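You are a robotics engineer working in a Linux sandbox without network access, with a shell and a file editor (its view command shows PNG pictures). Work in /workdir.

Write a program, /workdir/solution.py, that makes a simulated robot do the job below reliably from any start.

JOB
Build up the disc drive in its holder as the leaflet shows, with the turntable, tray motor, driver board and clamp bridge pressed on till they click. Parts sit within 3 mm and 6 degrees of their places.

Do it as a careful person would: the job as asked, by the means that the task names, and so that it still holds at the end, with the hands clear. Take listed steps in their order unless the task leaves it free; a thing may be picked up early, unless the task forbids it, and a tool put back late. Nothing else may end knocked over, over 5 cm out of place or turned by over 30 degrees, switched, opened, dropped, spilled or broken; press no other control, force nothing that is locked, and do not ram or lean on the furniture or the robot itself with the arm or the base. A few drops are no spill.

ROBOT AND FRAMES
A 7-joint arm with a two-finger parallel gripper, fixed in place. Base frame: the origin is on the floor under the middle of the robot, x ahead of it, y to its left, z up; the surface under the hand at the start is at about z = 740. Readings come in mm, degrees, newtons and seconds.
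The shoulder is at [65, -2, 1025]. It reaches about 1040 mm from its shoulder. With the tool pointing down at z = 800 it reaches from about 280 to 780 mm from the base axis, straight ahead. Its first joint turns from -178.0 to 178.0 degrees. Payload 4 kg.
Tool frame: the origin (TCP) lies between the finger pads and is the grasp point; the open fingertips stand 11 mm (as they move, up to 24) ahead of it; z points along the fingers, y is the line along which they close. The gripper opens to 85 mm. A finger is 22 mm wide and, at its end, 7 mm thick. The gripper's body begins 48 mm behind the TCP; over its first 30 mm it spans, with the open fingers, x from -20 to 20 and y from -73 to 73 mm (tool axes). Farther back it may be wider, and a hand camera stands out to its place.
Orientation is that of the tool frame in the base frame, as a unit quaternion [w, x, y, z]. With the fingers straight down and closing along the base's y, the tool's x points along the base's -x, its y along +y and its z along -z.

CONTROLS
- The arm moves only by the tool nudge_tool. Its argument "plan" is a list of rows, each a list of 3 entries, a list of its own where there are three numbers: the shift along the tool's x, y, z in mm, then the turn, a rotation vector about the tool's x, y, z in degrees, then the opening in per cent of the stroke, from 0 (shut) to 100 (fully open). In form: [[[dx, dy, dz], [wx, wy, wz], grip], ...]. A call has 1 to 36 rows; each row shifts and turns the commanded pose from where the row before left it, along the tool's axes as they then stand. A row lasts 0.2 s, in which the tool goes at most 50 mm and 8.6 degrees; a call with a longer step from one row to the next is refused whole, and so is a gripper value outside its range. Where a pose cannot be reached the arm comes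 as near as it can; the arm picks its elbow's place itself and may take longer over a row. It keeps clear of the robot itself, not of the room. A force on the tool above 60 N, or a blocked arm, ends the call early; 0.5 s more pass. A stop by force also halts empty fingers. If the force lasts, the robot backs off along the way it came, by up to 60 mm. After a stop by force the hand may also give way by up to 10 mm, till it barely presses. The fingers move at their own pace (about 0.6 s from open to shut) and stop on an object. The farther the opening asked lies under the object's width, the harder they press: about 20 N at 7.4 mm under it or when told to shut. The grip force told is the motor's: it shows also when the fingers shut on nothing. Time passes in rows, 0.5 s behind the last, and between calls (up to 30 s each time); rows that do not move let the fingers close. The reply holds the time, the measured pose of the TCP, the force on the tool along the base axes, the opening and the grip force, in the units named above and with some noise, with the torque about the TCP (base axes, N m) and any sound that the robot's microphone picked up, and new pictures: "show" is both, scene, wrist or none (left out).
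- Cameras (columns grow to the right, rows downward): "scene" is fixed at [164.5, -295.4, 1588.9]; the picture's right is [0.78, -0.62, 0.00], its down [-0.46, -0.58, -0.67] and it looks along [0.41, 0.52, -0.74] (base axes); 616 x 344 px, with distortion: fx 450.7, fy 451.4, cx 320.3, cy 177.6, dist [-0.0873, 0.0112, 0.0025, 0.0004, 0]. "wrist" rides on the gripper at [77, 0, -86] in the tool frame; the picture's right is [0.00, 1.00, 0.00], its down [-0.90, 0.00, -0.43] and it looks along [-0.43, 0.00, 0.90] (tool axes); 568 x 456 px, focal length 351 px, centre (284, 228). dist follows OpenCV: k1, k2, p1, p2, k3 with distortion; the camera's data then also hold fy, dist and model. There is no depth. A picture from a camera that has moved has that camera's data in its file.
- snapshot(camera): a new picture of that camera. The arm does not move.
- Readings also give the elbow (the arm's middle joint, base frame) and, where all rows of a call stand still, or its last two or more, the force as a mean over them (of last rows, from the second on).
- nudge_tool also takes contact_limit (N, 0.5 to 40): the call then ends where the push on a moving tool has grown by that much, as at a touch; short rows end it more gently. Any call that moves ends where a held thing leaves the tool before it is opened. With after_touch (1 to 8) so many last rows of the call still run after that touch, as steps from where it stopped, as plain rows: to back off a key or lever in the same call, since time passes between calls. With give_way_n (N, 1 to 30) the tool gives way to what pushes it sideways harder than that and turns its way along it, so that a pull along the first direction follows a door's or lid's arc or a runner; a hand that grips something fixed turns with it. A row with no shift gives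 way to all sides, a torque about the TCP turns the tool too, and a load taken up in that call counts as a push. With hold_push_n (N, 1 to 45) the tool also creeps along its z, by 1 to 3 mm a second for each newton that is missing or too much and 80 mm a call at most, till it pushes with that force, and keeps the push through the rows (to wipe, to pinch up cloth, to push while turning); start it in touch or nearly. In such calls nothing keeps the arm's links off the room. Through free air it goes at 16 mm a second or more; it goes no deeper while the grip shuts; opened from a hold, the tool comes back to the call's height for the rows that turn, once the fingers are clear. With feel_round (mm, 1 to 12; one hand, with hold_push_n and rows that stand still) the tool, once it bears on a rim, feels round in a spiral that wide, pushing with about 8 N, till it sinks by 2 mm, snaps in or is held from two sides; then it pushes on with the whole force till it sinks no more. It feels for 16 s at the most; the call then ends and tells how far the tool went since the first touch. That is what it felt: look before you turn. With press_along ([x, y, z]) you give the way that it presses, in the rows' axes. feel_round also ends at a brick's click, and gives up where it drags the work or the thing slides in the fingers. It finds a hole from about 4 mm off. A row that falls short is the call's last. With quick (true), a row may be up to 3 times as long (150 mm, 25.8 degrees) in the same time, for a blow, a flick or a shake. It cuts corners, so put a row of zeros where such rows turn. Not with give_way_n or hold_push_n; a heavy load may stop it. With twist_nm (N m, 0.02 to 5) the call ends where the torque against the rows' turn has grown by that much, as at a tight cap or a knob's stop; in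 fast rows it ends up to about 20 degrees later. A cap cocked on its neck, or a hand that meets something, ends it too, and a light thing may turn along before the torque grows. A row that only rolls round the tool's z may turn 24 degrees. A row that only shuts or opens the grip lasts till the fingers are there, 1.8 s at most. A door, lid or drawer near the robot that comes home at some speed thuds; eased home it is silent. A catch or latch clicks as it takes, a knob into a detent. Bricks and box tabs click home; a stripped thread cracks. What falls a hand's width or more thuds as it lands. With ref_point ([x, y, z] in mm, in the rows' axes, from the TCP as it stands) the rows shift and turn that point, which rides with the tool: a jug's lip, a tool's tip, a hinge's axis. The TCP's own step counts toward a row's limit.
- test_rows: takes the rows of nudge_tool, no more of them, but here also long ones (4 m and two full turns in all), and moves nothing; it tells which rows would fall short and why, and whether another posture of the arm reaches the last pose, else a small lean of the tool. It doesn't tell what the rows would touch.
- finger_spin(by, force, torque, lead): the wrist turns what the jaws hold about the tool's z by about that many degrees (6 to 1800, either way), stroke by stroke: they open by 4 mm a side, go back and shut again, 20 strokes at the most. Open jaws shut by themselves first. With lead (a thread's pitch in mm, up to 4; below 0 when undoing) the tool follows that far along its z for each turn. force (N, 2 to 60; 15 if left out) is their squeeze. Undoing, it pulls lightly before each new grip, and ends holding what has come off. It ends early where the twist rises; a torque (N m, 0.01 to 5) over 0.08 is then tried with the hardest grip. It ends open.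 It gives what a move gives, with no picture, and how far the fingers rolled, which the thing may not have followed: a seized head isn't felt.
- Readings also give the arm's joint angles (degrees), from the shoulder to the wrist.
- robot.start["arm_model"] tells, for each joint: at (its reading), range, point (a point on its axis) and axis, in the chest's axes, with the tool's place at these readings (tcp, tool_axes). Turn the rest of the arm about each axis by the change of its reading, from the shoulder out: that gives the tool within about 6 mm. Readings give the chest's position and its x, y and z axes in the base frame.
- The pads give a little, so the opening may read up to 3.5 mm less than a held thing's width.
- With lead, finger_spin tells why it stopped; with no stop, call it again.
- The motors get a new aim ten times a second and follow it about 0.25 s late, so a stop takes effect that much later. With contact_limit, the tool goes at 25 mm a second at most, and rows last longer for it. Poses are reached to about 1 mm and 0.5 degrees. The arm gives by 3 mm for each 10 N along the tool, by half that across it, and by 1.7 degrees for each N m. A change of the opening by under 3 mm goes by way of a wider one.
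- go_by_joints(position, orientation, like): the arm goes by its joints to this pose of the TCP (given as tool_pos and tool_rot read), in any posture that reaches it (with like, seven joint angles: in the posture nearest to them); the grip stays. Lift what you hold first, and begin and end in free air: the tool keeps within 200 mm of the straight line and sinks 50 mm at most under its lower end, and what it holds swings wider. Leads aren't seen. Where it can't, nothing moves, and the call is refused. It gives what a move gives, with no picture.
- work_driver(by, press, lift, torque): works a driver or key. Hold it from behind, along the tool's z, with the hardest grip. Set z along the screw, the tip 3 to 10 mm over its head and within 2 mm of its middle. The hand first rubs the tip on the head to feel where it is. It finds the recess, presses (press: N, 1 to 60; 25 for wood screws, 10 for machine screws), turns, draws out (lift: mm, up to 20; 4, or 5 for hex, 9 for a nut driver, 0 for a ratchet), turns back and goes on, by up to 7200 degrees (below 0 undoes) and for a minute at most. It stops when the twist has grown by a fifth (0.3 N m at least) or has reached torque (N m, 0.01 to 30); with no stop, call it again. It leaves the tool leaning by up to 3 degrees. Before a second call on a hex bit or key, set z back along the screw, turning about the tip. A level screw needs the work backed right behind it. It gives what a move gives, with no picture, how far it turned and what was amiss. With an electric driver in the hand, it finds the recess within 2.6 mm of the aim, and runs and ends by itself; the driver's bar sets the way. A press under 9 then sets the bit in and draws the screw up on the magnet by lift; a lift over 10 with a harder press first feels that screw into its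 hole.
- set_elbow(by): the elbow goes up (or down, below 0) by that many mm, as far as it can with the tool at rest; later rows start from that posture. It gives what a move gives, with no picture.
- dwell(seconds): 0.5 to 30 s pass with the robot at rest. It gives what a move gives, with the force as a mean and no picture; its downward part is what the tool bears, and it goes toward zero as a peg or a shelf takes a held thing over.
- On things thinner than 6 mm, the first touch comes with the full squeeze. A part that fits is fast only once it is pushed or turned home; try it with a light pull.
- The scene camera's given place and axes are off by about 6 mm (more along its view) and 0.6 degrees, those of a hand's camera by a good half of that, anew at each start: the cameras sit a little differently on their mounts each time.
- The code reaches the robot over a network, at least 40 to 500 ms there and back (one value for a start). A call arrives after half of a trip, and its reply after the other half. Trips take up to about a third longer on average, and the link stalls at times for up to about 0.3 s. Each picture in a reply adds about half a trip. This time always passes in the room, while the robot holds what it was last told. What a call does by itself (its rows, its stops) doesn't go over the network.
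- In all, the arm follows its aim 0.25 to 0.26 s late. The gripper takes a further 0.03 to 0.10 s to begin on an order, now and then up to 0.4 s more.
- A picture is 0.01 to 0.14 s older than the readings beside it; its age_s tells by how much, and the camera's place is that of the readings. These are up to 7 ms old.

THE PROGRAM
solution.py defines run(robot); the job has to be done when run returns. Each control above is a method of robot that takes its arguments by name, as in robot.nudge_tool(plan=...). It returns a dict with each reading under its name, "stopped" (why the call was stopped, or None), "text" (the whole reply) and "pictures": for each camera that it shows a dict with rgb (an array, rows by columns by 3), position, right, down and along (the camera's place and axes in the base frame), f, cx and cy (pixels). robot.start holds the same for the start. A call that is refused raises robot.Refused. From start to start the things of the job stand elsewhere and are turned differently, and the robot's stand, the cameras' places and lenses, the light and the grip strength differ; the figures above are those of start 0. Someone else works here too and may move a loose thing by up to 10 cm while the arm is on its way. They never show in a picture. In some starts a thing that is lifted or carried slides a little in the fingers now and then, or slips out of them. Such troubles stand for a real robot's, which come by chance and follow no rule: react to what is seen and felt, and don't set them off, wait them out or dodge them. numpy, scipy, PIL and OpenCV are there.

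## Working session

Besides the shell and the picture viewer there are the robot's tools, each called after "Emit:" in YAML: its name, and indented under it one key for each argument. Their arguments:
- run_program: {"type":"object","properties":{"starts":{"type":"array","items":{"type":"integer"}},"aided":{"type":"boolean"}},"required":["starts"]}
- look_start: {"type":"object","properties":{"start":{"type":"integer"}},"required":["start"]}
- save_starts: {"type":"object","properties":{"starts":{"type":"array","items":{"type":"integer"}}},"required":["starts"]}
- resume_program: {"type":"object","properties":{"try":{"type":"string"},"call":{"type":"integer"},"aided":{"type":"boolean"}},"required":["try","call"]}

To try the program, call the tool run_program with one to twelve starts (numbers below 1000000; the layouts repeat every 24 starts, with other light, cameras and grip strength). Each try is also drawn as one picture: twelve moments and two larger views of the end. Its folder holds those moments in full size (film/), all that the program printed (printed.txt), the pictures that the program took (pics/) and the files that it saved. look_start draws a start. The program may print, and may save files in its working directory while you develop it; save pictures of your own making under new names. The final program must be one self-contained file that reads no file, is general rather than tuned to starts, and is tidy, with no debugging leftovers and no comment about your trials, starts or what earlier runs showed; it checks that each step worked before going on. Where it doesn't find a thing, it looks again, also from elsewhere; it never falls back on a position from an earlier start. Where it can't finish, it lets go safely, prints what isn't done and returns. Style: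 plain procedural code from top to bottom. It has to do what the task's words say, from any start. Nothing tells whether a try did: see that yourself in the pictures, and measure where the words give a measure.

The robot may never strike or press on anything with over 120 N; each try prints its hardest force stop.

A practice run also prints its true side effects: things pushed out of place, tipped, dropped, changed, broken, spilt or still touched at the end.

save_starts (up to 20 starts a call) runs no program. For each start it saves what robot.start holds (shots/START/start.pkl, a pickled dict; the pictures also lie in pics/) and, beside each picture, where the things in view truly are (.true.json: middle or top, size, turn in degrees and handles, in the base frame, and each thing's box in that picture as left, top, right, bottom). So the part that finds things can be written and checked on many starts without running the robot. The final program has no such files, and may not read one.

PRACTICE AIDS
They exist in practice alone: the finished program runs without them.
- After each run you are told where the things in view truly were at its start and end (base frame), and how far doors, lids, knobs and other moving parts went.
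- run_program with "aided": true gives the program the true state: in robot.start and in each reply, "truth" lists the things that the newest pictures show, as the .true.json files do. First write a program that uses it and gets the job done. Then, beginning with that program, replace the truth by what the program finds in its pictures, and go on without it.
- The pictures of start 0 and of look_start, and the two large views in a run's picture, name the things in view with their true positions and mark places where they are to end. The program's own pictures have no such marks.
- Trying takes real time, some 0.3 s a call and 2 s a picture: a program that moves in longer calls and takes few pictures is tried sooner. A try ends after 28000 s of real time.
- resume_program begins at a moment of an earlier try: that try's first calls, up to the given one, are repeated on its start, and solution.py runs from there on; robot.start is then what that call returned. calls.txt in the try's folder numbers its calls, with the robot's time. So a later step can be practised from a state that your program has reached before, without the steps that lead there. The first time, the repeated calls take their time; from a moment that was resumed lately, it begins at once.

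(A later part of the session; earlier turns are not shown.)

View /workdir/v/a.png

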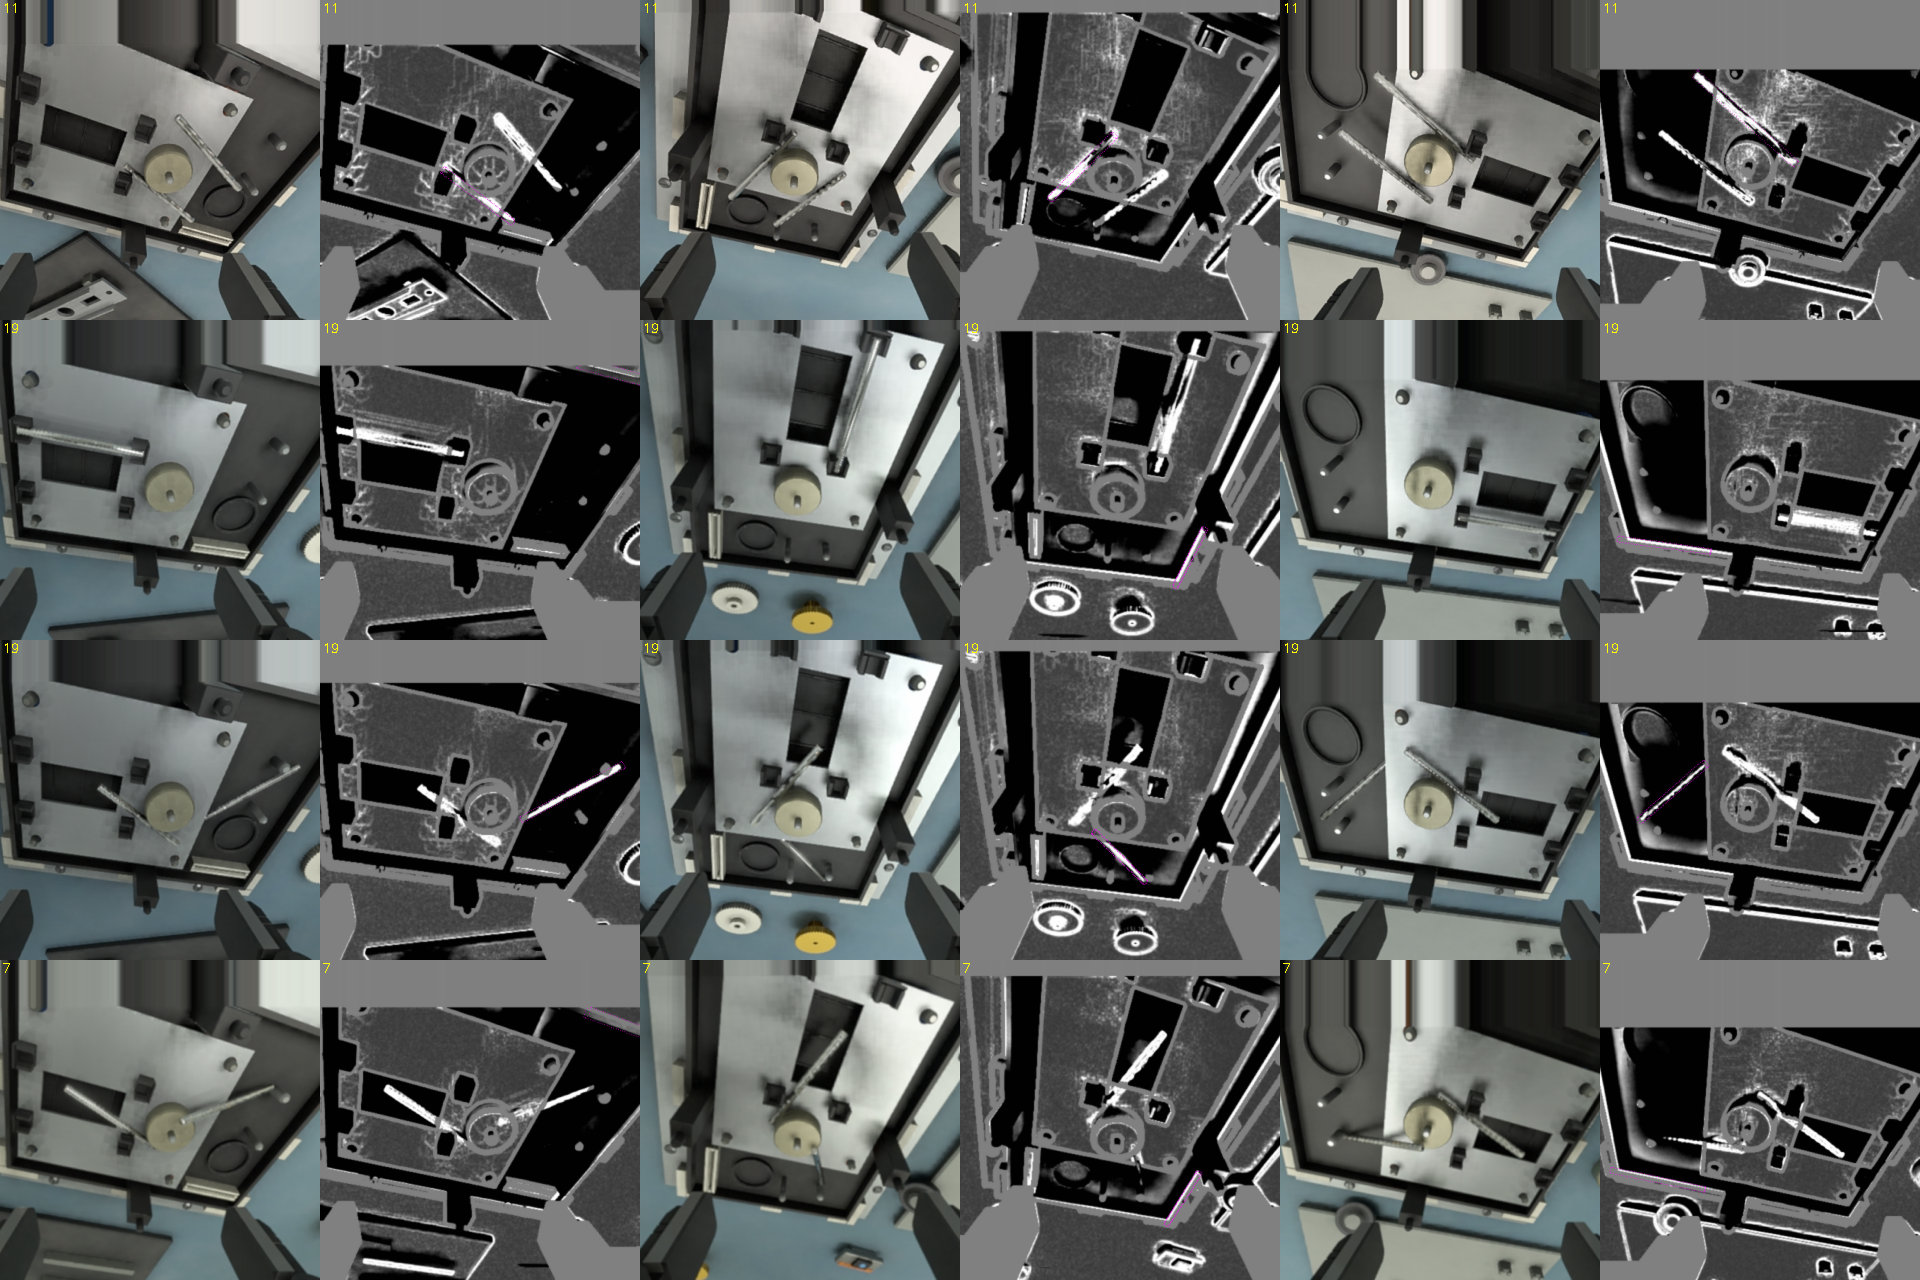

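```bash
cd /workdir && ls && wc -l src/* && cat mk.sh && cat src/8_job.py
```

```text
__pycache__
cat.py
dbg.py
dev.py
drops.txt
dv.py
e1.py
ed.py
eng.py
lib.py
m_big.py
m_big2.py
m_frame.py
m_parts.py
mk.sh
old
only.txt
p1.py
pics
resume.txt
runs
shots
sm.sh
sm2.sh
solution.py
src
start0
t1.py
t10.py
t11.py
t12.py
t13.py
t14.py
t15.py
t16.py
t17.py
t18.py
t19.py
t2.py
t20.py
t21.py
t22.py
t23.py
t24.py
t25.py
t26.py
t27.py
t28.py
t29.py
t3.py
t30.py
t31.py
t32.py
t33.py
t34.py
t35.py
t36.py
t37.py
t38.py
t39.py
t4.py
t40.py
t41.py
t42.py
t43.py
t44.py
t45.py
t46.py
t47.py
t48.py
t49.py
t5.py
t50.py
t51.py
t52.py
t53.py
t54.py
t55.py
t56.py
t57.py
t58.py
t59.py
t6.py
t60.py
t61.py
t62.py
t63.py
t64.txt
t7.py
t8.py
t9.py
tl.py
v
x1.py
x2.py
x3.py
x4.py
x5.py
x6.py
x7.py
x8.py
x9.py
  183 src/1_geometry.py
  193 src/2_models.py
  204 src/3_fit.py
  434 src/4_find.py
  182 src/5_motion.py
  224 src/6_grip.py
  213 src/7_look.py
  376 src/8_job.py
 2009 total
#!/bin/bash
# with arguments: development build; without: the final program
if [ $# -gt 0 ]; then cat src/[0-9]*.py "$@" > solution.py
else cat src/[0-9]*.py | grep -v -E '^ *(say|keep)\(' | python -c "import sys; print(sys.stdin.read().rstrip())" > solution.py; fi
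# ---------------------------------------------------------------- handling the parts

def holds_part(grip):
    return max(grip.width - 5, 1.5) < state.reading['finger_gap'] < grip.width + 1.7


def check_held(grip):
    if not holds_part(grip):
        raise Mishap('the %s is not between the fingers' % grip.kind.name)


def let_go(spare=RELEASE_SPARE):
    """Opens the fingers a little and draws them up."""
    move(gap=state.reading['finger_gap'] + 2 * spare, rest=4)
    move(shifted(state.tool, UP * 30), shift=8, rest=1, picture=True)


def pad_axes(grip):
    """Axes between the pads: y is the closing line, and z points as nearly down as it can."""
    y = state.tool[:3, 1]
    x = unit(np.cross(UP, y))
    return pose(apply(state.tool, grip.at), np.c_[x, y, np.cross(x, y)])


def fit_in_hand(grip, T, view, sideways):
    """Fits the held part to a view; it may be off by `sideways` along the pads, and by little else."""
    slack = (sideways, 0.3, 0.05, 0.3 + abs(grip.roll), 0.3, 0.5)
    fitted = fit(grip.kind.model, T, [view], (4, 3, 2, 1.5), slack, pad_axes(grip))
    keep('hand', grip=inv(state.tool) @ fitted, kind=grip.kind.name)
    say('in hand', state.reading['finger_gap'], edge_support(grip.kind.model, fitted, view)[0], (inv(pad_axes(grip)) @ fitted @ inv(state.tool @ grip.in_hand) @ pad_axes(grip))[:3, 3])
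    grip.in_hand = inv(state.tool) @ fitted


def allow_for_slide(grip):
    """Looks whether the held part has slid down in the fingers, and by how much. It must not have turned as well."""
    thing, view, T = grip.kind, take_view(True), state.tool @ grip.in_hand
    along, across, down = pad_axes(grip)[:3, :3].T

    def likeness(T):
        return edge_support(thing.model, T, view)[0] * (colour_match(thing, T, view, ()) + 0.1)

    slides = [shifted(T, slide * down) for slide in np.arange(-1, 8.1, 0.5)]
    slid = max(slides, key=likeness)
    if not grip.flat and likeness(slid) > 1.25 * max(map(likeness, slides[:5])):
        turns = [shifted(turned(thing, S, rot(*angle * across)), aside * along)
                 for S, angle, aside in product(slides[2::4], range(-40, 41, 10), np.arange(-3, 3.1, 1.5))]
        askew = max(turns, key=likeness)
        askew = fit(thing.model, askew, [view], (3, 2, 1.5), (2, 0.3, 2, 0.3, 10, 0.5), pad_axes(grip))
        say('NOTE slid', (slid - T)[:3, 3] @ down, likeness(askew) / likeness(slid))
        if likeness(askew) > 1.25 * likeness(slid) and thing is not DRIVER_BOARD:
            grip.in_hand = inv(state.tool) @ askew
            raise Mishap('the %s has turned in the fingers' % thing.name)
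        T = slid
    fit_in_hand(grip, T, view, 0.05)


def check_unmoved(part):
    """Raises a mishap, once for each place, if the last picture does not show a part on the table where it was seen."""
    seen = agreement(part.kind, part.T, [take_view()], state.covers)
    say('before grip', seen)
    keep('before', kind=part.kind.name, T=part.T)
    doubted = any(norm(middle_of(part) - point) < 2 for point in state.doubted)
    if seen < 0.2 * part.score and not doubted and not in_frame(middle_of(part)[:2]):
        state.doubted.append(middle_of(part))
        raise Mishap('the %s is no longer where it was seen' % part.kind.name)


def way_back(part, grip):
    """The direction from which the hand comes to a part.

    At the deck, the pads have to pass between its blocks. Their very edges come in slantwise, into a corner.
    """
    x, y, z = grip.start[:3, :3].T
    if grip.flat:
        return unit(-z - x * 0.5 * np.sign(grip.at[0]) * (abs(grip.at[0]) > 8))
    up = part.T[:3, 2] if grip.kind is DECK else UP
    return unit(up - y * (up @ y))


def free_rod_end(grip):
    """A rod that lies askew with one end in a block binds there and would lift the deck. This swings it straight."""
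    seats = [T for step in STEPS if step.kind is ROD for T in both_ways(ROD, seat_of(step))]
    for T, seat in product(both_ways(ROD, state.tool @ grip.in_hand), seats):
        end, along = apply(T, UP * 3), T[:3, 2]
        if norm(end - apply(seat, UP * 3)) < 6 and angle_between(along, seat[:3, 2]) < 25:
            turns = [turn_onto(along, way * [1, 1, 0] + 0.13 * UP) for way in (along, seat[:3, 2])]
            say('NOTE swing', *turns, state.reading['moment'])
            move(*(pose(end, rot(*turn)) @ shifted(state.tool, -end) for turn in turns), shift=2, rest=1)
            say('swung', state.reading['force'], state.reading['moment'])
            return


def pick(part, grip):
    """Grips a part and lifts it. The fingertips advance as they shut."""
    T, back = grip.start, way_back(part, grip)
    travel(shifted(T, back * 26), gap=grip.width + 2 * grip.spare, rest=2, picture=True)
    check_unmoved(part)
    state.failed_grips.append(T)
    move(shifted(T, back * 16), shift=10)
    settle(shifted(T, back * 16))
    advance = (fingertip(grip.width) - fingertip(state.gap)) * grip.flat
    touched = not move(shifted(T, -back * (4 / back[2] + advance) * grip.flat), shift=4, contact_limit=3)
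    say('down', touched, state.tool[:3, 3] - T[:3, 3])
    if touched and grip.flat and state.tool[2, 3] < T[2, 3] + 3:
        press(4, 1)
    elif not touched and not grip.flat and state.tool[2, 3] > T[2, 3] + 0.7:
        move(shifted(state.tool, back * (T[2, 3] - state.tool[2, 3])), contact_limit=3)
    if (state.tool[:3, 3] - T[:3, 3]) @ back + advance > 2.2:
        move(shifted(state.tool, back * 25), shift=8)
        raise Mishap('the fingers met something on the way down')
    move(shifted(state.tool, back * advance), gap=0, rest=4, picture=True)
    say('shut', state.reading['finger_gap'], state.reading['force'])
    check_held(grip)
    grip.in_hand[:3, 3] += [1, 0, 1] * apply(inv(state.tool), T[:3, 3])
    fit_in_hand(grip, state.tool @ grip.in_hand, take_view(True), 0.05 if grip.flat else 0.7)
    if grip.kind is ROD:
        free_rod_end(grip)
    if in_frame(middle_of(part)[:2]):
        move(shifted(state.tool, UP * 8), shift=1.5, give_way_n=1)
    move(shifted(state.tool, UP * 30), shift=6)
    check_held(grip)
    state.failed_grips.pop()


def carry(grip, over):
    """Takes the held part to over where it is to end: low and slowly, so that it does not tumble if it slips."""
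    goal = shifted(grip.end @ inv(grip.in_hand), UP * over)
    points = np.vstack([apply(grip.in_hand, grip.kind.model.points), hand_points(grip.width, grip.width)])
    hanging = max(-(points @ T[2, :3]).min() for T in (state.tool, goal))
    travel(goal, CARRY_CLEARANCE + hanging, shift=20, rest=1, picture=True)
    check_held(grip)
    allow_for_slide(grip)


def set_down(grip):
    """Sets the held part down outside the drive and lets go."""
    carry(grip, 18)
    T = grip.end @ inv(grip.in_hand)
    move(shifted(T, -UP * 4), shift=3, contact_limit=3)
    say('aside', state.tool[:3, 3] - T[:3, 3])
    let_go(6)


def give_up_hold():
    """Lowers whatever is still held until it rests, and lets go."""
    if state.gap == 0 and state.reading['finger_gap'] > 1.5:
        move(shifted(state.tool, UP * (state.table_z - state.tool[2, 3])), shift=5, contact_limit=3)
    let_go()


def drag(plan):
    """Draws a part along under the shut fingertips."""
    travel(shifted(plan.start, UP * 25), gap=0, rest=3)
    move(shifted(plan.start, UP * 10), shift=6)
    settle(shifted(plan.start, UP * 10))
    if not move(shifted(plan.start, -UP * 4), shift=3, contact_limit=3) and state.tool[2, 3] < plan.start[2, 3] + 3:
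        press(4, 1)
        move(shifted(state.tool, plan.way), shift=4, contact_limit=10)
    say('dragged', (state.tool - plan.start)[:3, 3], plan.way, state.reading['force'])
    move(shifted(state.tool, UP * 30), shift=6)
    state.failed_grips.append(plan.start)


def clicked():
    """Whether the last sound was that of a catch taking."""
    return state.sounds[-1:] == ['snap']


def near_enough(step):
    """How far over its seat a part may seem to be when it has found its way in."""
    return 1.7 if step.kind is ROD else 2.7


def insert(step, grip):
    """Lowers the held part into its seat, feeling for the way in; gives how far it stays over the seat."""
    T = grip.end @ inv(grip.in_hand)
    move(shifted(T, UP * (step.entry + 2)), shift=5)
    settle(shifted(T, UP * (step.entry + 2)))
    state.sounds.append('start')
    move(shifted(T, -UP * 3), shift=3, contact_limit=4)
    say('lowered', state.tool[:3, 3] - T[:3, 3], state.reading['force'])
    for force, enough, options in ((6, 1.2, {}), (8, near_enough(step), {'feel_round': 3})):
        check_held(grip)
        if clicked() or state.tool[2, 3] - T[2, 3] < (2.5 if step.clicks else enough):
            break
        press(force, 2, **options)
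        say('pushed', force, state.tool[:3, 3] - T[:3, 3], state.reading['force'])
    if norm(state.reading['force']) > 7:
        press(3, 2)
    return 0.0 if clicked() else state.tool[2, 3] - T[2, 3]


def build_in(step, grip):
    """Carries the held part to its seat, puts it in and lets go; gives how far it stayed over the seat.

    After a miss it tries anew. A part that is stuck on its pin is not pulled: the frame would come with it.
    Nothing guides the sled along its rods, so its place is trimmed before it is let go.
    """
    for _ in range(3):
        carry(grip, step.entry + 14)
        left = insert(step, grip)
        centred = norm((state.tool @ grip.in_hand - grip.end)[:2, 3]) < 2.8
        if left < near_enough(step) or left < step.entry - 4 and centred:
            if step.kind is SLED:
                settle(shifted(grip.end @ inv(grip.in_hand), UP * (left + 0.5)))
                say('trimmed', (state.tool @ grip.in_hand - grip.end)[:3, 3])
            let_go()
            return left
        move(shifted(state.tool, UP * (step.entry + 6)), shift=4)
    raise Mishap('the %s would not go in' % step.kind.name)


def press_home(step, left=0.0):
    """Presses on a part with the fingertips, harder each time, until it clicks or is down. They straddle a pin."""
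    seat, gap = seat_of(step), 6 * (step.entry > 12)
    top = np.r_[apply(seat, step.kind.holds[0].at)[:2], apply(seat, step.kind.model.corners)[:, 2].max()]
    turns = [tool_turn(heading(state.frame.T[:3, 0]) + psi, pitch) for psi in (0, 180, 90, 270) for pitch in (0, 8, 16)]
    obstacles = widened(state.ground.heights)
    T = min((pose(top + UP - R[:, 2] * fingertip(gap), R) for R in turns),
            key=lambda T: stance_cost(T, obstacles, gap, 0, np.inf) + 5 * norm(T[:2, 2]))
    travel(shifted(T, UP * (left + 20)), gap=gap, rest=3)
    move(shifted(T, UP * (left + 6)), shift=5)
    settle(shifted(T, UP * (left + 6)))
    state.sounds.append('start')
    for force in (5, 10, 20):
        move(shifted(T, -UP * 18), shift=2, contact_limit=force)
        say('pressed', force, state.tool[:3, 3] - T[:3, 3])
        if clicked() if step.clicks else state.tool[2, 3] < T[2, 3]:
            break
    move(shifted(T, UP * 30), shift=6, rest=1, picture=True)


def is_in_seat(step, T):
    """Whether a part in this pose sits well within what the job allows."""
    thing, seat = step.kind, seat_of(step)
    off = apply(T, thing.model.middle) - apply(seat, thing.model.middle)
    turns = range(0, 360, 2) if thing.turns is ROUND else thing.turns
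    aligned = any(is_near(A @ pose(R=rot(z=turn)), seat, np.inf, 5) for A in both_ways(thing, T) for turn in turns)
    return aligned and norm(off * [1, 1, 0.7]) < (2.0 if thing is SLED else 2.5)


def rod_ends_show(seat, views):
    """Whether a bright rod's end shows in each of the two black blocks of a seat."""
    across = np.arange(-4.5, 4.6, 0.5)
    for end in ((2, 3, 4), (56, 57, 58)):
        points = apply(seat, [[(x, 0, z) for z in end] for x in across]) + 1.8 * UP
        lights = [shades(sample(image_of(view), project(view, points)))[..., 2].mean(1) for view in views]
        if all(light[7:12].max() - max(light[:5].min(), light[-5:].min()) < 0.7 for light in lights):
            return False
    return True


def looks_seated(step):
    """Looks at the part just let go from two sides, and says whether it lies in its seat."""
    thing, seat = step.kind, seat_of(step)
    middle, views = apply(seat, thing.model.middle), [take_view()]
    keep('released', kind=thing.name, T=seat)
    psi = split_turn(state.tool)[0]
    poses = [camera_at(middle, 170, psi + side, pitch) for pitch in (8, 20, -8) for side in (70, -70)]
    views.append(view_from(min(poses, key=lambda T: (grazes(T), not reachable(T), abs(last_joint(T)) > 100))))
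    keep('seat', kind=thing.name, T=seat)
    if thing is ROD:
        say('seated', rod_ends_show(seat, views))
        return rod_ends_show(seat, views)
    T = fit_near(thing, seat, views)
    support = np.mean([edge_support(thing.model, T, view, state.covers)[0] for view in views])
    say('seated', support, agreement(thing, T, views, state.covers), (apply(T, thing.model.middle) - middle) @ state.frame.T[:3, :3], rotvec(T[:3, :3] @ seat[:3, :3].T))
    return support > 0.4 and is_in_seat(step, T)


def make_sure(step, left):
    """Checks a part that has been put in, and presses it home if it stands high or has not clicked."""
    seated = looks_seated(step)
    if (step.clicks and not clicked()) if seated else left > 1.7:
        press_home(step, left)
        seated = looks_seated(step)
    if not seated:
        raise Mishap('the %s is not seen in its seat' % step.kind.name)
    if step.clicks and not clicked():
        raise Mishap('the %s did not click' % step.kind.name)


def recover(part, grip):
    """After a mishap: puts down whatever is still held. Gives the point near which the part should be."""
    if grip and state.gap == 0:
        move(rest=3)
        if holds_part(grip):
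            spot = end_aside(grip.kind, grip.width, inv(grip.in_hand), widened(state.ground.heights))[1]
            grip.end = part.T if spot is None or grip.kind is DRIVER_BOARD else spot
            with suppress(Mishap):
                set_down(grip)
    point = np.r_[apply(state.tool, UP * fingertip(state.gap))[:2], state.table_z + 8]
    give_up_hold()
    return point


def install(step):
    """Does one step of the leaflet, and goes at it anew after a mishap."""
    hint, state.failed_grips, state.doubted, state.mishaps = None, [], [], 0
    state.frame_views = view_frame() if step.kind in ON_DECK else []
    if state.frame_views:
        measure_deck(state.frame_views)
    for _ in range(12):
        part = grip = None
        try:
            if step.kind is ROD and state.mishaps and in_frame(hint[:2]) and looks_seated(step):
                return
            straighten_arm()
            part = locate(step.kind, hint)
            if not step.clicks and is_in_seat(step, part.T):
                return
            grip = choose_grip(step.kind, part, seat_of(step))
            if grip is None:
                raise Trouble('the %s cannot be reached' % step.kind.name)
            freeing = plan_drag(part) if grip.cost > CRAMPED else None
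            if freeing and freeing.cost < grip.cost - CRAMPED / 2:
                say('NOTE drag', step.kind.name, middle_of(part), grip.cost, freeing.cost)
                drag(freeing)
                hint = middle_of(part) + freeing.way * 0.7
                continue
            say(step.kind.name, part.score, middle_of(part), 'tilt', tilt_of(part.kind, part.T), 'cost', grip.cost, grip.to_seat, grip.width, grip.spare, grip.roll, split_turn(grip.start), split_turn(grip.end @ inv(grip.in_hand)))
            straighten_arm()
            pick(part, grip)
            if not grip.to_seat:
                set_down(grip)
                hint = state.free_spot
                continue
            return make_sure(step, build_in(step, grip))
        except Mishap as mishap:
            say('MISHAP', mishap)
            print('Trying again:', mishap)
            state.mishaps += 1
            hint = recover(part, grip)
    raise Trouble('the %s could not be put in' % step.kind.name)


def secure_catches(done):
    """Presses once more on the parts that have clicked in before and can still be got at."""
    covered = any(step.kind is BRIDGE for step in done)
    for step in done[:-1]:
        if step.clicks and not (covered and step.kind is TURNTABLE):
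            press_home(step)


def begin(robot):
    state.robot, state.gap, state.table_z, state.deck_shift = robot, STROKE, 740.0, np.zeros(3)
    state.sounds, state.placed, state.offsets, state.leaflet = [], [], [], []
    note(robot.start)
    map_table()
    say('frame', state.frame.T[:3, 3], heading(state.frame.T[:3, 0]), len(state.boards), 'spot', state.free_spot)


def steps_left():
    return STEPS[len(state.placed):]


def run(robot):
    try:
        begin(robot)
        for step in steps_left():
            state.sounds = []
            install(step)
            state.placed.append(Record(kind=step.kind, T=seat_of(step)))
            state.covers.append(state.placed[-1])
            add_to_ground(state.placed[-1])
            if state.sounds.count('snap') - state.sounds.count('pop') < step.clicks:
                secure_catches(STEPS[:len(state.placed)])
        print('The drive is built up.')
    except (Trouble, Mishap, robot.Refused) as trouble:
        say('TROUBLE', trouble)
        print('Stopped, because %s. Not built in: %s.'
              % (trouble, ', '.join(step.kind.name for step in steps_left()) or 'nothing'))
    give_up_hold()
    move(at_travel_height(state.tool))
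```

```bash
cd /workdir && cat p1.py && cat x9.py && cat t63.py && cat x8.py
```

```text
P=Record(GR=0.035,S1=1.2,S2=0.8,BR=0.4,W=7,BES=0.5,K=4,ER=4)
def black_places(view, things):
    """The pixels at which a view should show a black shape of these things."""
    shapes = [(apply(thing.T, low + np.array(list(np.ndindex(2, 2, 2))) * (high - low)), colour == 'black')
              for thing in things for model in [thing.kind.model]
              for low, high, colour in zip(model.lows.T[0], model.highs.T[0], model.colours)]
    mask = np.zeros_like(view.clear)
    for corners, black in sorted(shapes, key=lambda shape: shape[0][:, 2].min()):
        cv2.fillConvexPoly(mask, cv2.convexHull(np.int32(project(view, corners).round())), int(black))
    return mask


def rod_signs(view, things):
    light = shades(image_of(view) + 6)[..., 2]
    black = np.float32(cv2.erode(black_places(view, things) * view.clear, np.ones((P.ER, P.ER))))
    level = cv2.GaussianBlur(light * black, (0, 0), 20) / (cv2.GaussianBlur(black, (0, 0), 20) + 1e-9)
    bright = np.clip((light - np.maximum(level, np.median(light[black > 0])) - P.BR) / 0.2, -1, 1)
    grain = abs(light - cv2.GaussianBlur(light, (0, 0), P.S1))
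    grain = cv2.GaussianBlur(np.minimum(grain / P.GR, 1), (0, 0), P.S2)
    plain = np.ones_like(view.clear)
    for thing in things:
        _, uv, normals = visible_edges(thing.kind.model, thing.T, view, [other for other in things if other is not thing])
        along = normals[:, ::-1] * [1, -1] * thing.kind.step
        cv2.polylines(plain, np.int32(np.stack([uv - along, uv + along], 1).round()), False, 0, P.W)
    return np.float32(np.where(black, bright, np.minimum(bright, (2 * grain - 0.6) * plain)) * view.clear)


def rod_score(T, views):
    total = 0.0
    along, across = np.meshgrid(np.arange(-3.5, 64), [-4, -3, -1.3, 0, 1.3, 3, 4])
    for view in views:
        side = unit(np.cross(T[:3, 2], camera_pose(view)[:3, 3] - T[:3, 3]))
        uv = project(view, T[:3, 3] + along[..., None] * T[:3, 2] + across[..., None] * side)
        s = sample(view.signs, uv)
        out = np.maximum(s, 0)
        total += s[2:5, 4:-4].mean() - P.BES * (out[[0, 1, 5, 6], 4:-4].mean() + (out[2:5, :4].mean() + out[2:5, -4:].mean()) * 4 / 60)
    return total / len(views)


def climb(T, views):
    along, side = T[:3, 2], unit(np.cross(UP, T[:3, 2]))
    freedom = [(*side, 0, 0, 0), (0, 0, 0, 0, 0, 2), (*along, 0, 0, 0), (0, 0, 1, 0, 0, 0), (0, 0, 0, *2 * side)]
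    best = rod_score(T, views)
    for size in (2, 2, 1, 1, 1, 0.5, 0.5, 0.25):
        for change in size * np.vstack([freedom, np.negative(freedom)]):
            other = shifted(turned(ROD, T, rot(*change[3:])), change[:3])
            s = rod_score(other, views)
            if s > best:
                T, best = other, s
    return Record(kind=ROD, T=T, score=best)


def best_rod(views):
    def evidence(points):
        return sum(sample(cv2.GaussianBlur(view.signs, (0, 0), 1.5), project(view, points)) for view in views)
    points = apply(state.frame.T, np.moveaxis(np.mgrid[-62:63:1.4, -84:85:1.4, 2:32:1.4], 0, -1))
    points = points.reshape(len(points), -1, 3)
    points = points.reshape(-1, 3)[np.argsort(-evidence(points).ravel())[:1000:4]]
    a, b = points[np.array(np.triu_indices(len(points), 1))]
    a, b = (ends[abs(norm(a - b, axis=1) - 40) < 22] for ends in (a, b))
    if not len(a): return Record(kind=ROD,T=np.eye(4),score=0)
    middles, axes = (a + b) / 2, unit(b - a)
    scores = evidence(middles[:, None] + axes[:, None] * np.arange(-28, 29, 3.5)[:, None]).mean(1)
    guesses = [pose(middles[k] - 30 * axes[k], rot(*turn_onto(UP, axes[k]))) for k in np.argsort(-scores)[:20:5]]
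    return max((climb(T, views) for T in guesses), key=lambda rod: rod.score)


def rods_in(views, things):
    for view in views:
        view.signs = rod_signs(view, things)
    rods = []
    for _ in range(2):
        rods.append(best_rod(views))
        for view in views:
            view.signs = np.minimum(view.signs, without(np.ones_like(view.signs), view, rods[-1], 2))
    return rods


# data: rods dropped over the frame, seen from all round
def _rods(): return [t for t in state.reading.get('truth') or [] if t['name'] == 'guide rod' and in_frame(np.array(t['centre'][:2]))]
def _views():
    middle, views = apply(state.frame.T, (0, 20, 15)), []
    for psi, first in ((-135, -14), (-90, -14), (-45, -14), (0, -14), (0, 25), (45, -14), (90, -14), (135, -14)):
        poses = [camera_at(middle, 140 + pitch, heading(middle - SHOULDER) + psi, pitch) for pitch in (first, -5, 5, 15)]
        for T in [T for T in poses if reachable(T) and not grazes(T)][:1]:
            straighten_arm(); views.append(view_from(T)); keep('ring', psi=psi, first=first, case=X.n)
    straighten_arm()
    return views
X = Record(n=0)
_install2 = install
def _drop(step, grip):
    X.n += 1; rng = np.random.default_rng(int(state.frame.T[1, 3] * 1000) + 100 * X.n)
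    wide = X.n > 6
    grip.end = shifted(turned(ROD, grip.end, rot(*rng.normal(size=3) * [0, 3, 3 + 20 * wide])), rng.normal(size=3) * [2, 2.5, 0] + wide * np.array([-rng.uniform(0, 90), 0, 0]))
    carry(grip, rng.uniform(19, 45) + 20 * wide); move(gap=12, rest=4)
def install(step):
    if step.kind is not ROD: return _install2(step)
    state.failed_grips, state.doubted, state.mishaps, state.frame_views = [], [], 0, []
    lying, views = [], []
    for k in range(11):
        if X.n >= 8: break
        step = STEPS[5 + X.n % 2]; part = grip = None
        try:
            straighten_arm()
            if len(lying) < 2: part = locate(ROD, None)
            else:
                lying.sort(key=lambda p: norm(middle_of(p) - apply(seat_of(step), ROD.model.middle))); part = lying[0]; part.views = []
            saved = state.ground.heights
            for other in lying:
                if other is not part: add_to_ground(other)
            grip = plan_grip(ROD, part.T, widened(unknown_heights(part, part.views)), seat_of(step))
            state.ground.heights = saved; add_to_ground(state.frame)
            say('rod', middle_of(part) - state.frame.T[:3, 3], part.T[:3, 2], 'cost', grip.cost, grip.spare, split_turn(grip.start))
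            pick(part, grip); _drop(step, grip)
        except Mishap as m:
            say('MISHAP', m); recover(part, grip)
        views = _views(); deck = Record(kind=DECK, T=fit_near(DECK, state.placed[4].T, views))
        for v in views: v.signs = rod_signs(v, [state.frame] + state.placed[:4] + [deck])
        lying = []
        for t in _rods():
            slope = np.degrees(np.arcsin(max(t['foot_top_z'][1] - t['foot_top_z'][0] - 5, 0) / 60))
            Ts = [pose(t['centre'], rot(z=h) @ rot(x=-90 + slope)) @ pose(-ROD.model.middle) for h in np.arange(0, 360, 1.5)]
            lying.append(Record(kind=ROD, T=max(Ts, key=lambda T: rod_score(T, views)), score=0))
        say('LYING', *[middle_of(p) - state.frame.T[:3, 3] for p in lying], 'deck', (deck.T - state.placed[4].T)[:3, 3])
    raise Trouble('end of test')
_print = print
def print(*a, **k):
    if k or not a[0].startswith('Trying'): _print(*a, **k)
from dv import *
exec(open('p1.py').read())
P.V=(-135,-90,-45,0,1,45,90,135)
CASES=[]
for s in (9,11,19,4,7):
    L=runlog(f'041_start{s}'); last=None; R=[e for e in L if e['tag']=='ring']; G=[]
    for e in R:
        if not G or e['psi']<G[-1][-1]['psi']: G.append([])
        G[-1].append(e)
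    for g in G:
        tr=[t for t in g[-1]['truth'] if t['name']=='guide rod' and in_frame(np.array(t['centre'][:2]))]
        if str(tr)==last: continue
        last=str(tr); V={e['psi']+(e['first']>0):V_(e) for e in g}
        placed=[Record(kind=t.kind,T=seat_of(t)) for t in STEPS[:5]]; placed[-1].T=fit_near(DECK,placed[-1].T,list(V.values()))
        CASES.append((s,g[-1]['call'],V,tr,placed,{k:getattr(state,k) for k in('offset','mount','frame','table_z','table_shade')}))
def ev(verbose=False,**kw):
    old=dict(vars(P)); vars(P).update(kw)
    E=[];F=[];S=[];t0=time.time()
    for s,call,V,tr,placed,st in CASES:
        vars(state).update(st); V=[V[k] for k in P.V if k in V]
        R=rods_in(V,[state.frame]+placed); o=''
        for k,r in enumerate(R):
            if k<len(tr):
                t=min(tr,key=lambda t:norm(middle_of(r)-t['centre'])); d=np.r_[middle_of(r)-t['centre'],abs(r.T[2,2])*60-max(np.ptp(t['foot_top_z'])-4.8,0)]
                E.append(d); S.append(r.score); o+=' | %.2f %s %s'%(r.score,(middle_of(r)-state.frame.T[:3,3]).round(1),d.round(1))
            else: F.append(r.score); o+=' | false %.2f'%r.score
        if verbose: print(s,call,len(V),o)
    E=np.array(E); print(kw,len(E),'med',np.median(abs(E),0),'90%',np.percentile(abs(E),90,0),'bad',(norm(E[:,:3],axis=1)>2.2).sum(),'true',np.sort(S)[:3],'false',np.sort(F)[-2:],'t %.0f'%(time.time()-t0),flush=True)
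    vars(P).update(old)
exec(sys.argv[1])


# experiment: rods slip out over their seat, again and again
_build_in, _view_frame, _locate2, _install2 = build_in, view_frame, locate, install
X = Record(drop=False, saved=None, again=None, n=0)
def _tr(name): return [(np.array(t['centre']) - state.frame.T[:3, 3], t.get('tilt'), t.get('turn')) for t in state.reading.get('truth') or [] if t['name'] == name]
def _drop(step, grip):
    X.n += 1; rng = np.random.default_rng(int(state.frame.T[1, 3] * 1000) + 100 * X.n)
    end = grip.end
    grip.end = shifted(turned(ROD, end, rot(*rng.normal(size=3) * [0, 3, 3])), rng.normal(size=3) * [2, 2.5, 0])
    carry(grip, rng.uniform(19, 45)); grip.end = end
    move(gap=12, rest=4, picture=True)
    say('NOTE dropped', *_tr('guide rod'))
    raise Mishap('test drop')
def build_in(step, grip):
    if X.drop: X.drop = False; _drop(step, grip)
    return _build_in(step, grip)
def view_frame():
    if X.saved: v, X.saved = X.saved, None; return v
    v = _view_frame()
    for e in LOG[-len(v):]: e['tag'] = 'frame'; e['placed'] = len(state.placed); e['mishaps'] = state.mishaps
    return v
def locate(thing, hint):
    if X.again:
        step, X.again = X.again, None
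        part = Record(kind=ROD, T=seat_of(step), score=0, views=[]); grip = choose_grip(ROD, part, part.T); pick(part, grip); _drop(step, grip)
    return _locate2(thing, hint)
_lif = look_in_frame
def look_in_frame(thing):
    p = _lif(thing); say('NOTE change', *((p.score, middle_of(p) - state.frame.T[:3, 3]) if p else ()))
    return p
def install(step):
    if step.kind is SLED: raise Trouble('end of test')
    if step.kind is not ROD: return _install2(step)
    X.drop = True; _install2(step)
    for k in range(3):
        say('RESULT', state.mishaps, *_tr('guide rod'), *_tr('motor deck'))
        X.saved, X.again = state.frame_views, step; _install(step)
    say('RESULT', state.mishaps, *_tr('guide rod'), *_tr('motor deck'))
_print = print
def print(*a, **k):
    if k or not a[0].startswith('Trying'): _print(*a, **k)
```

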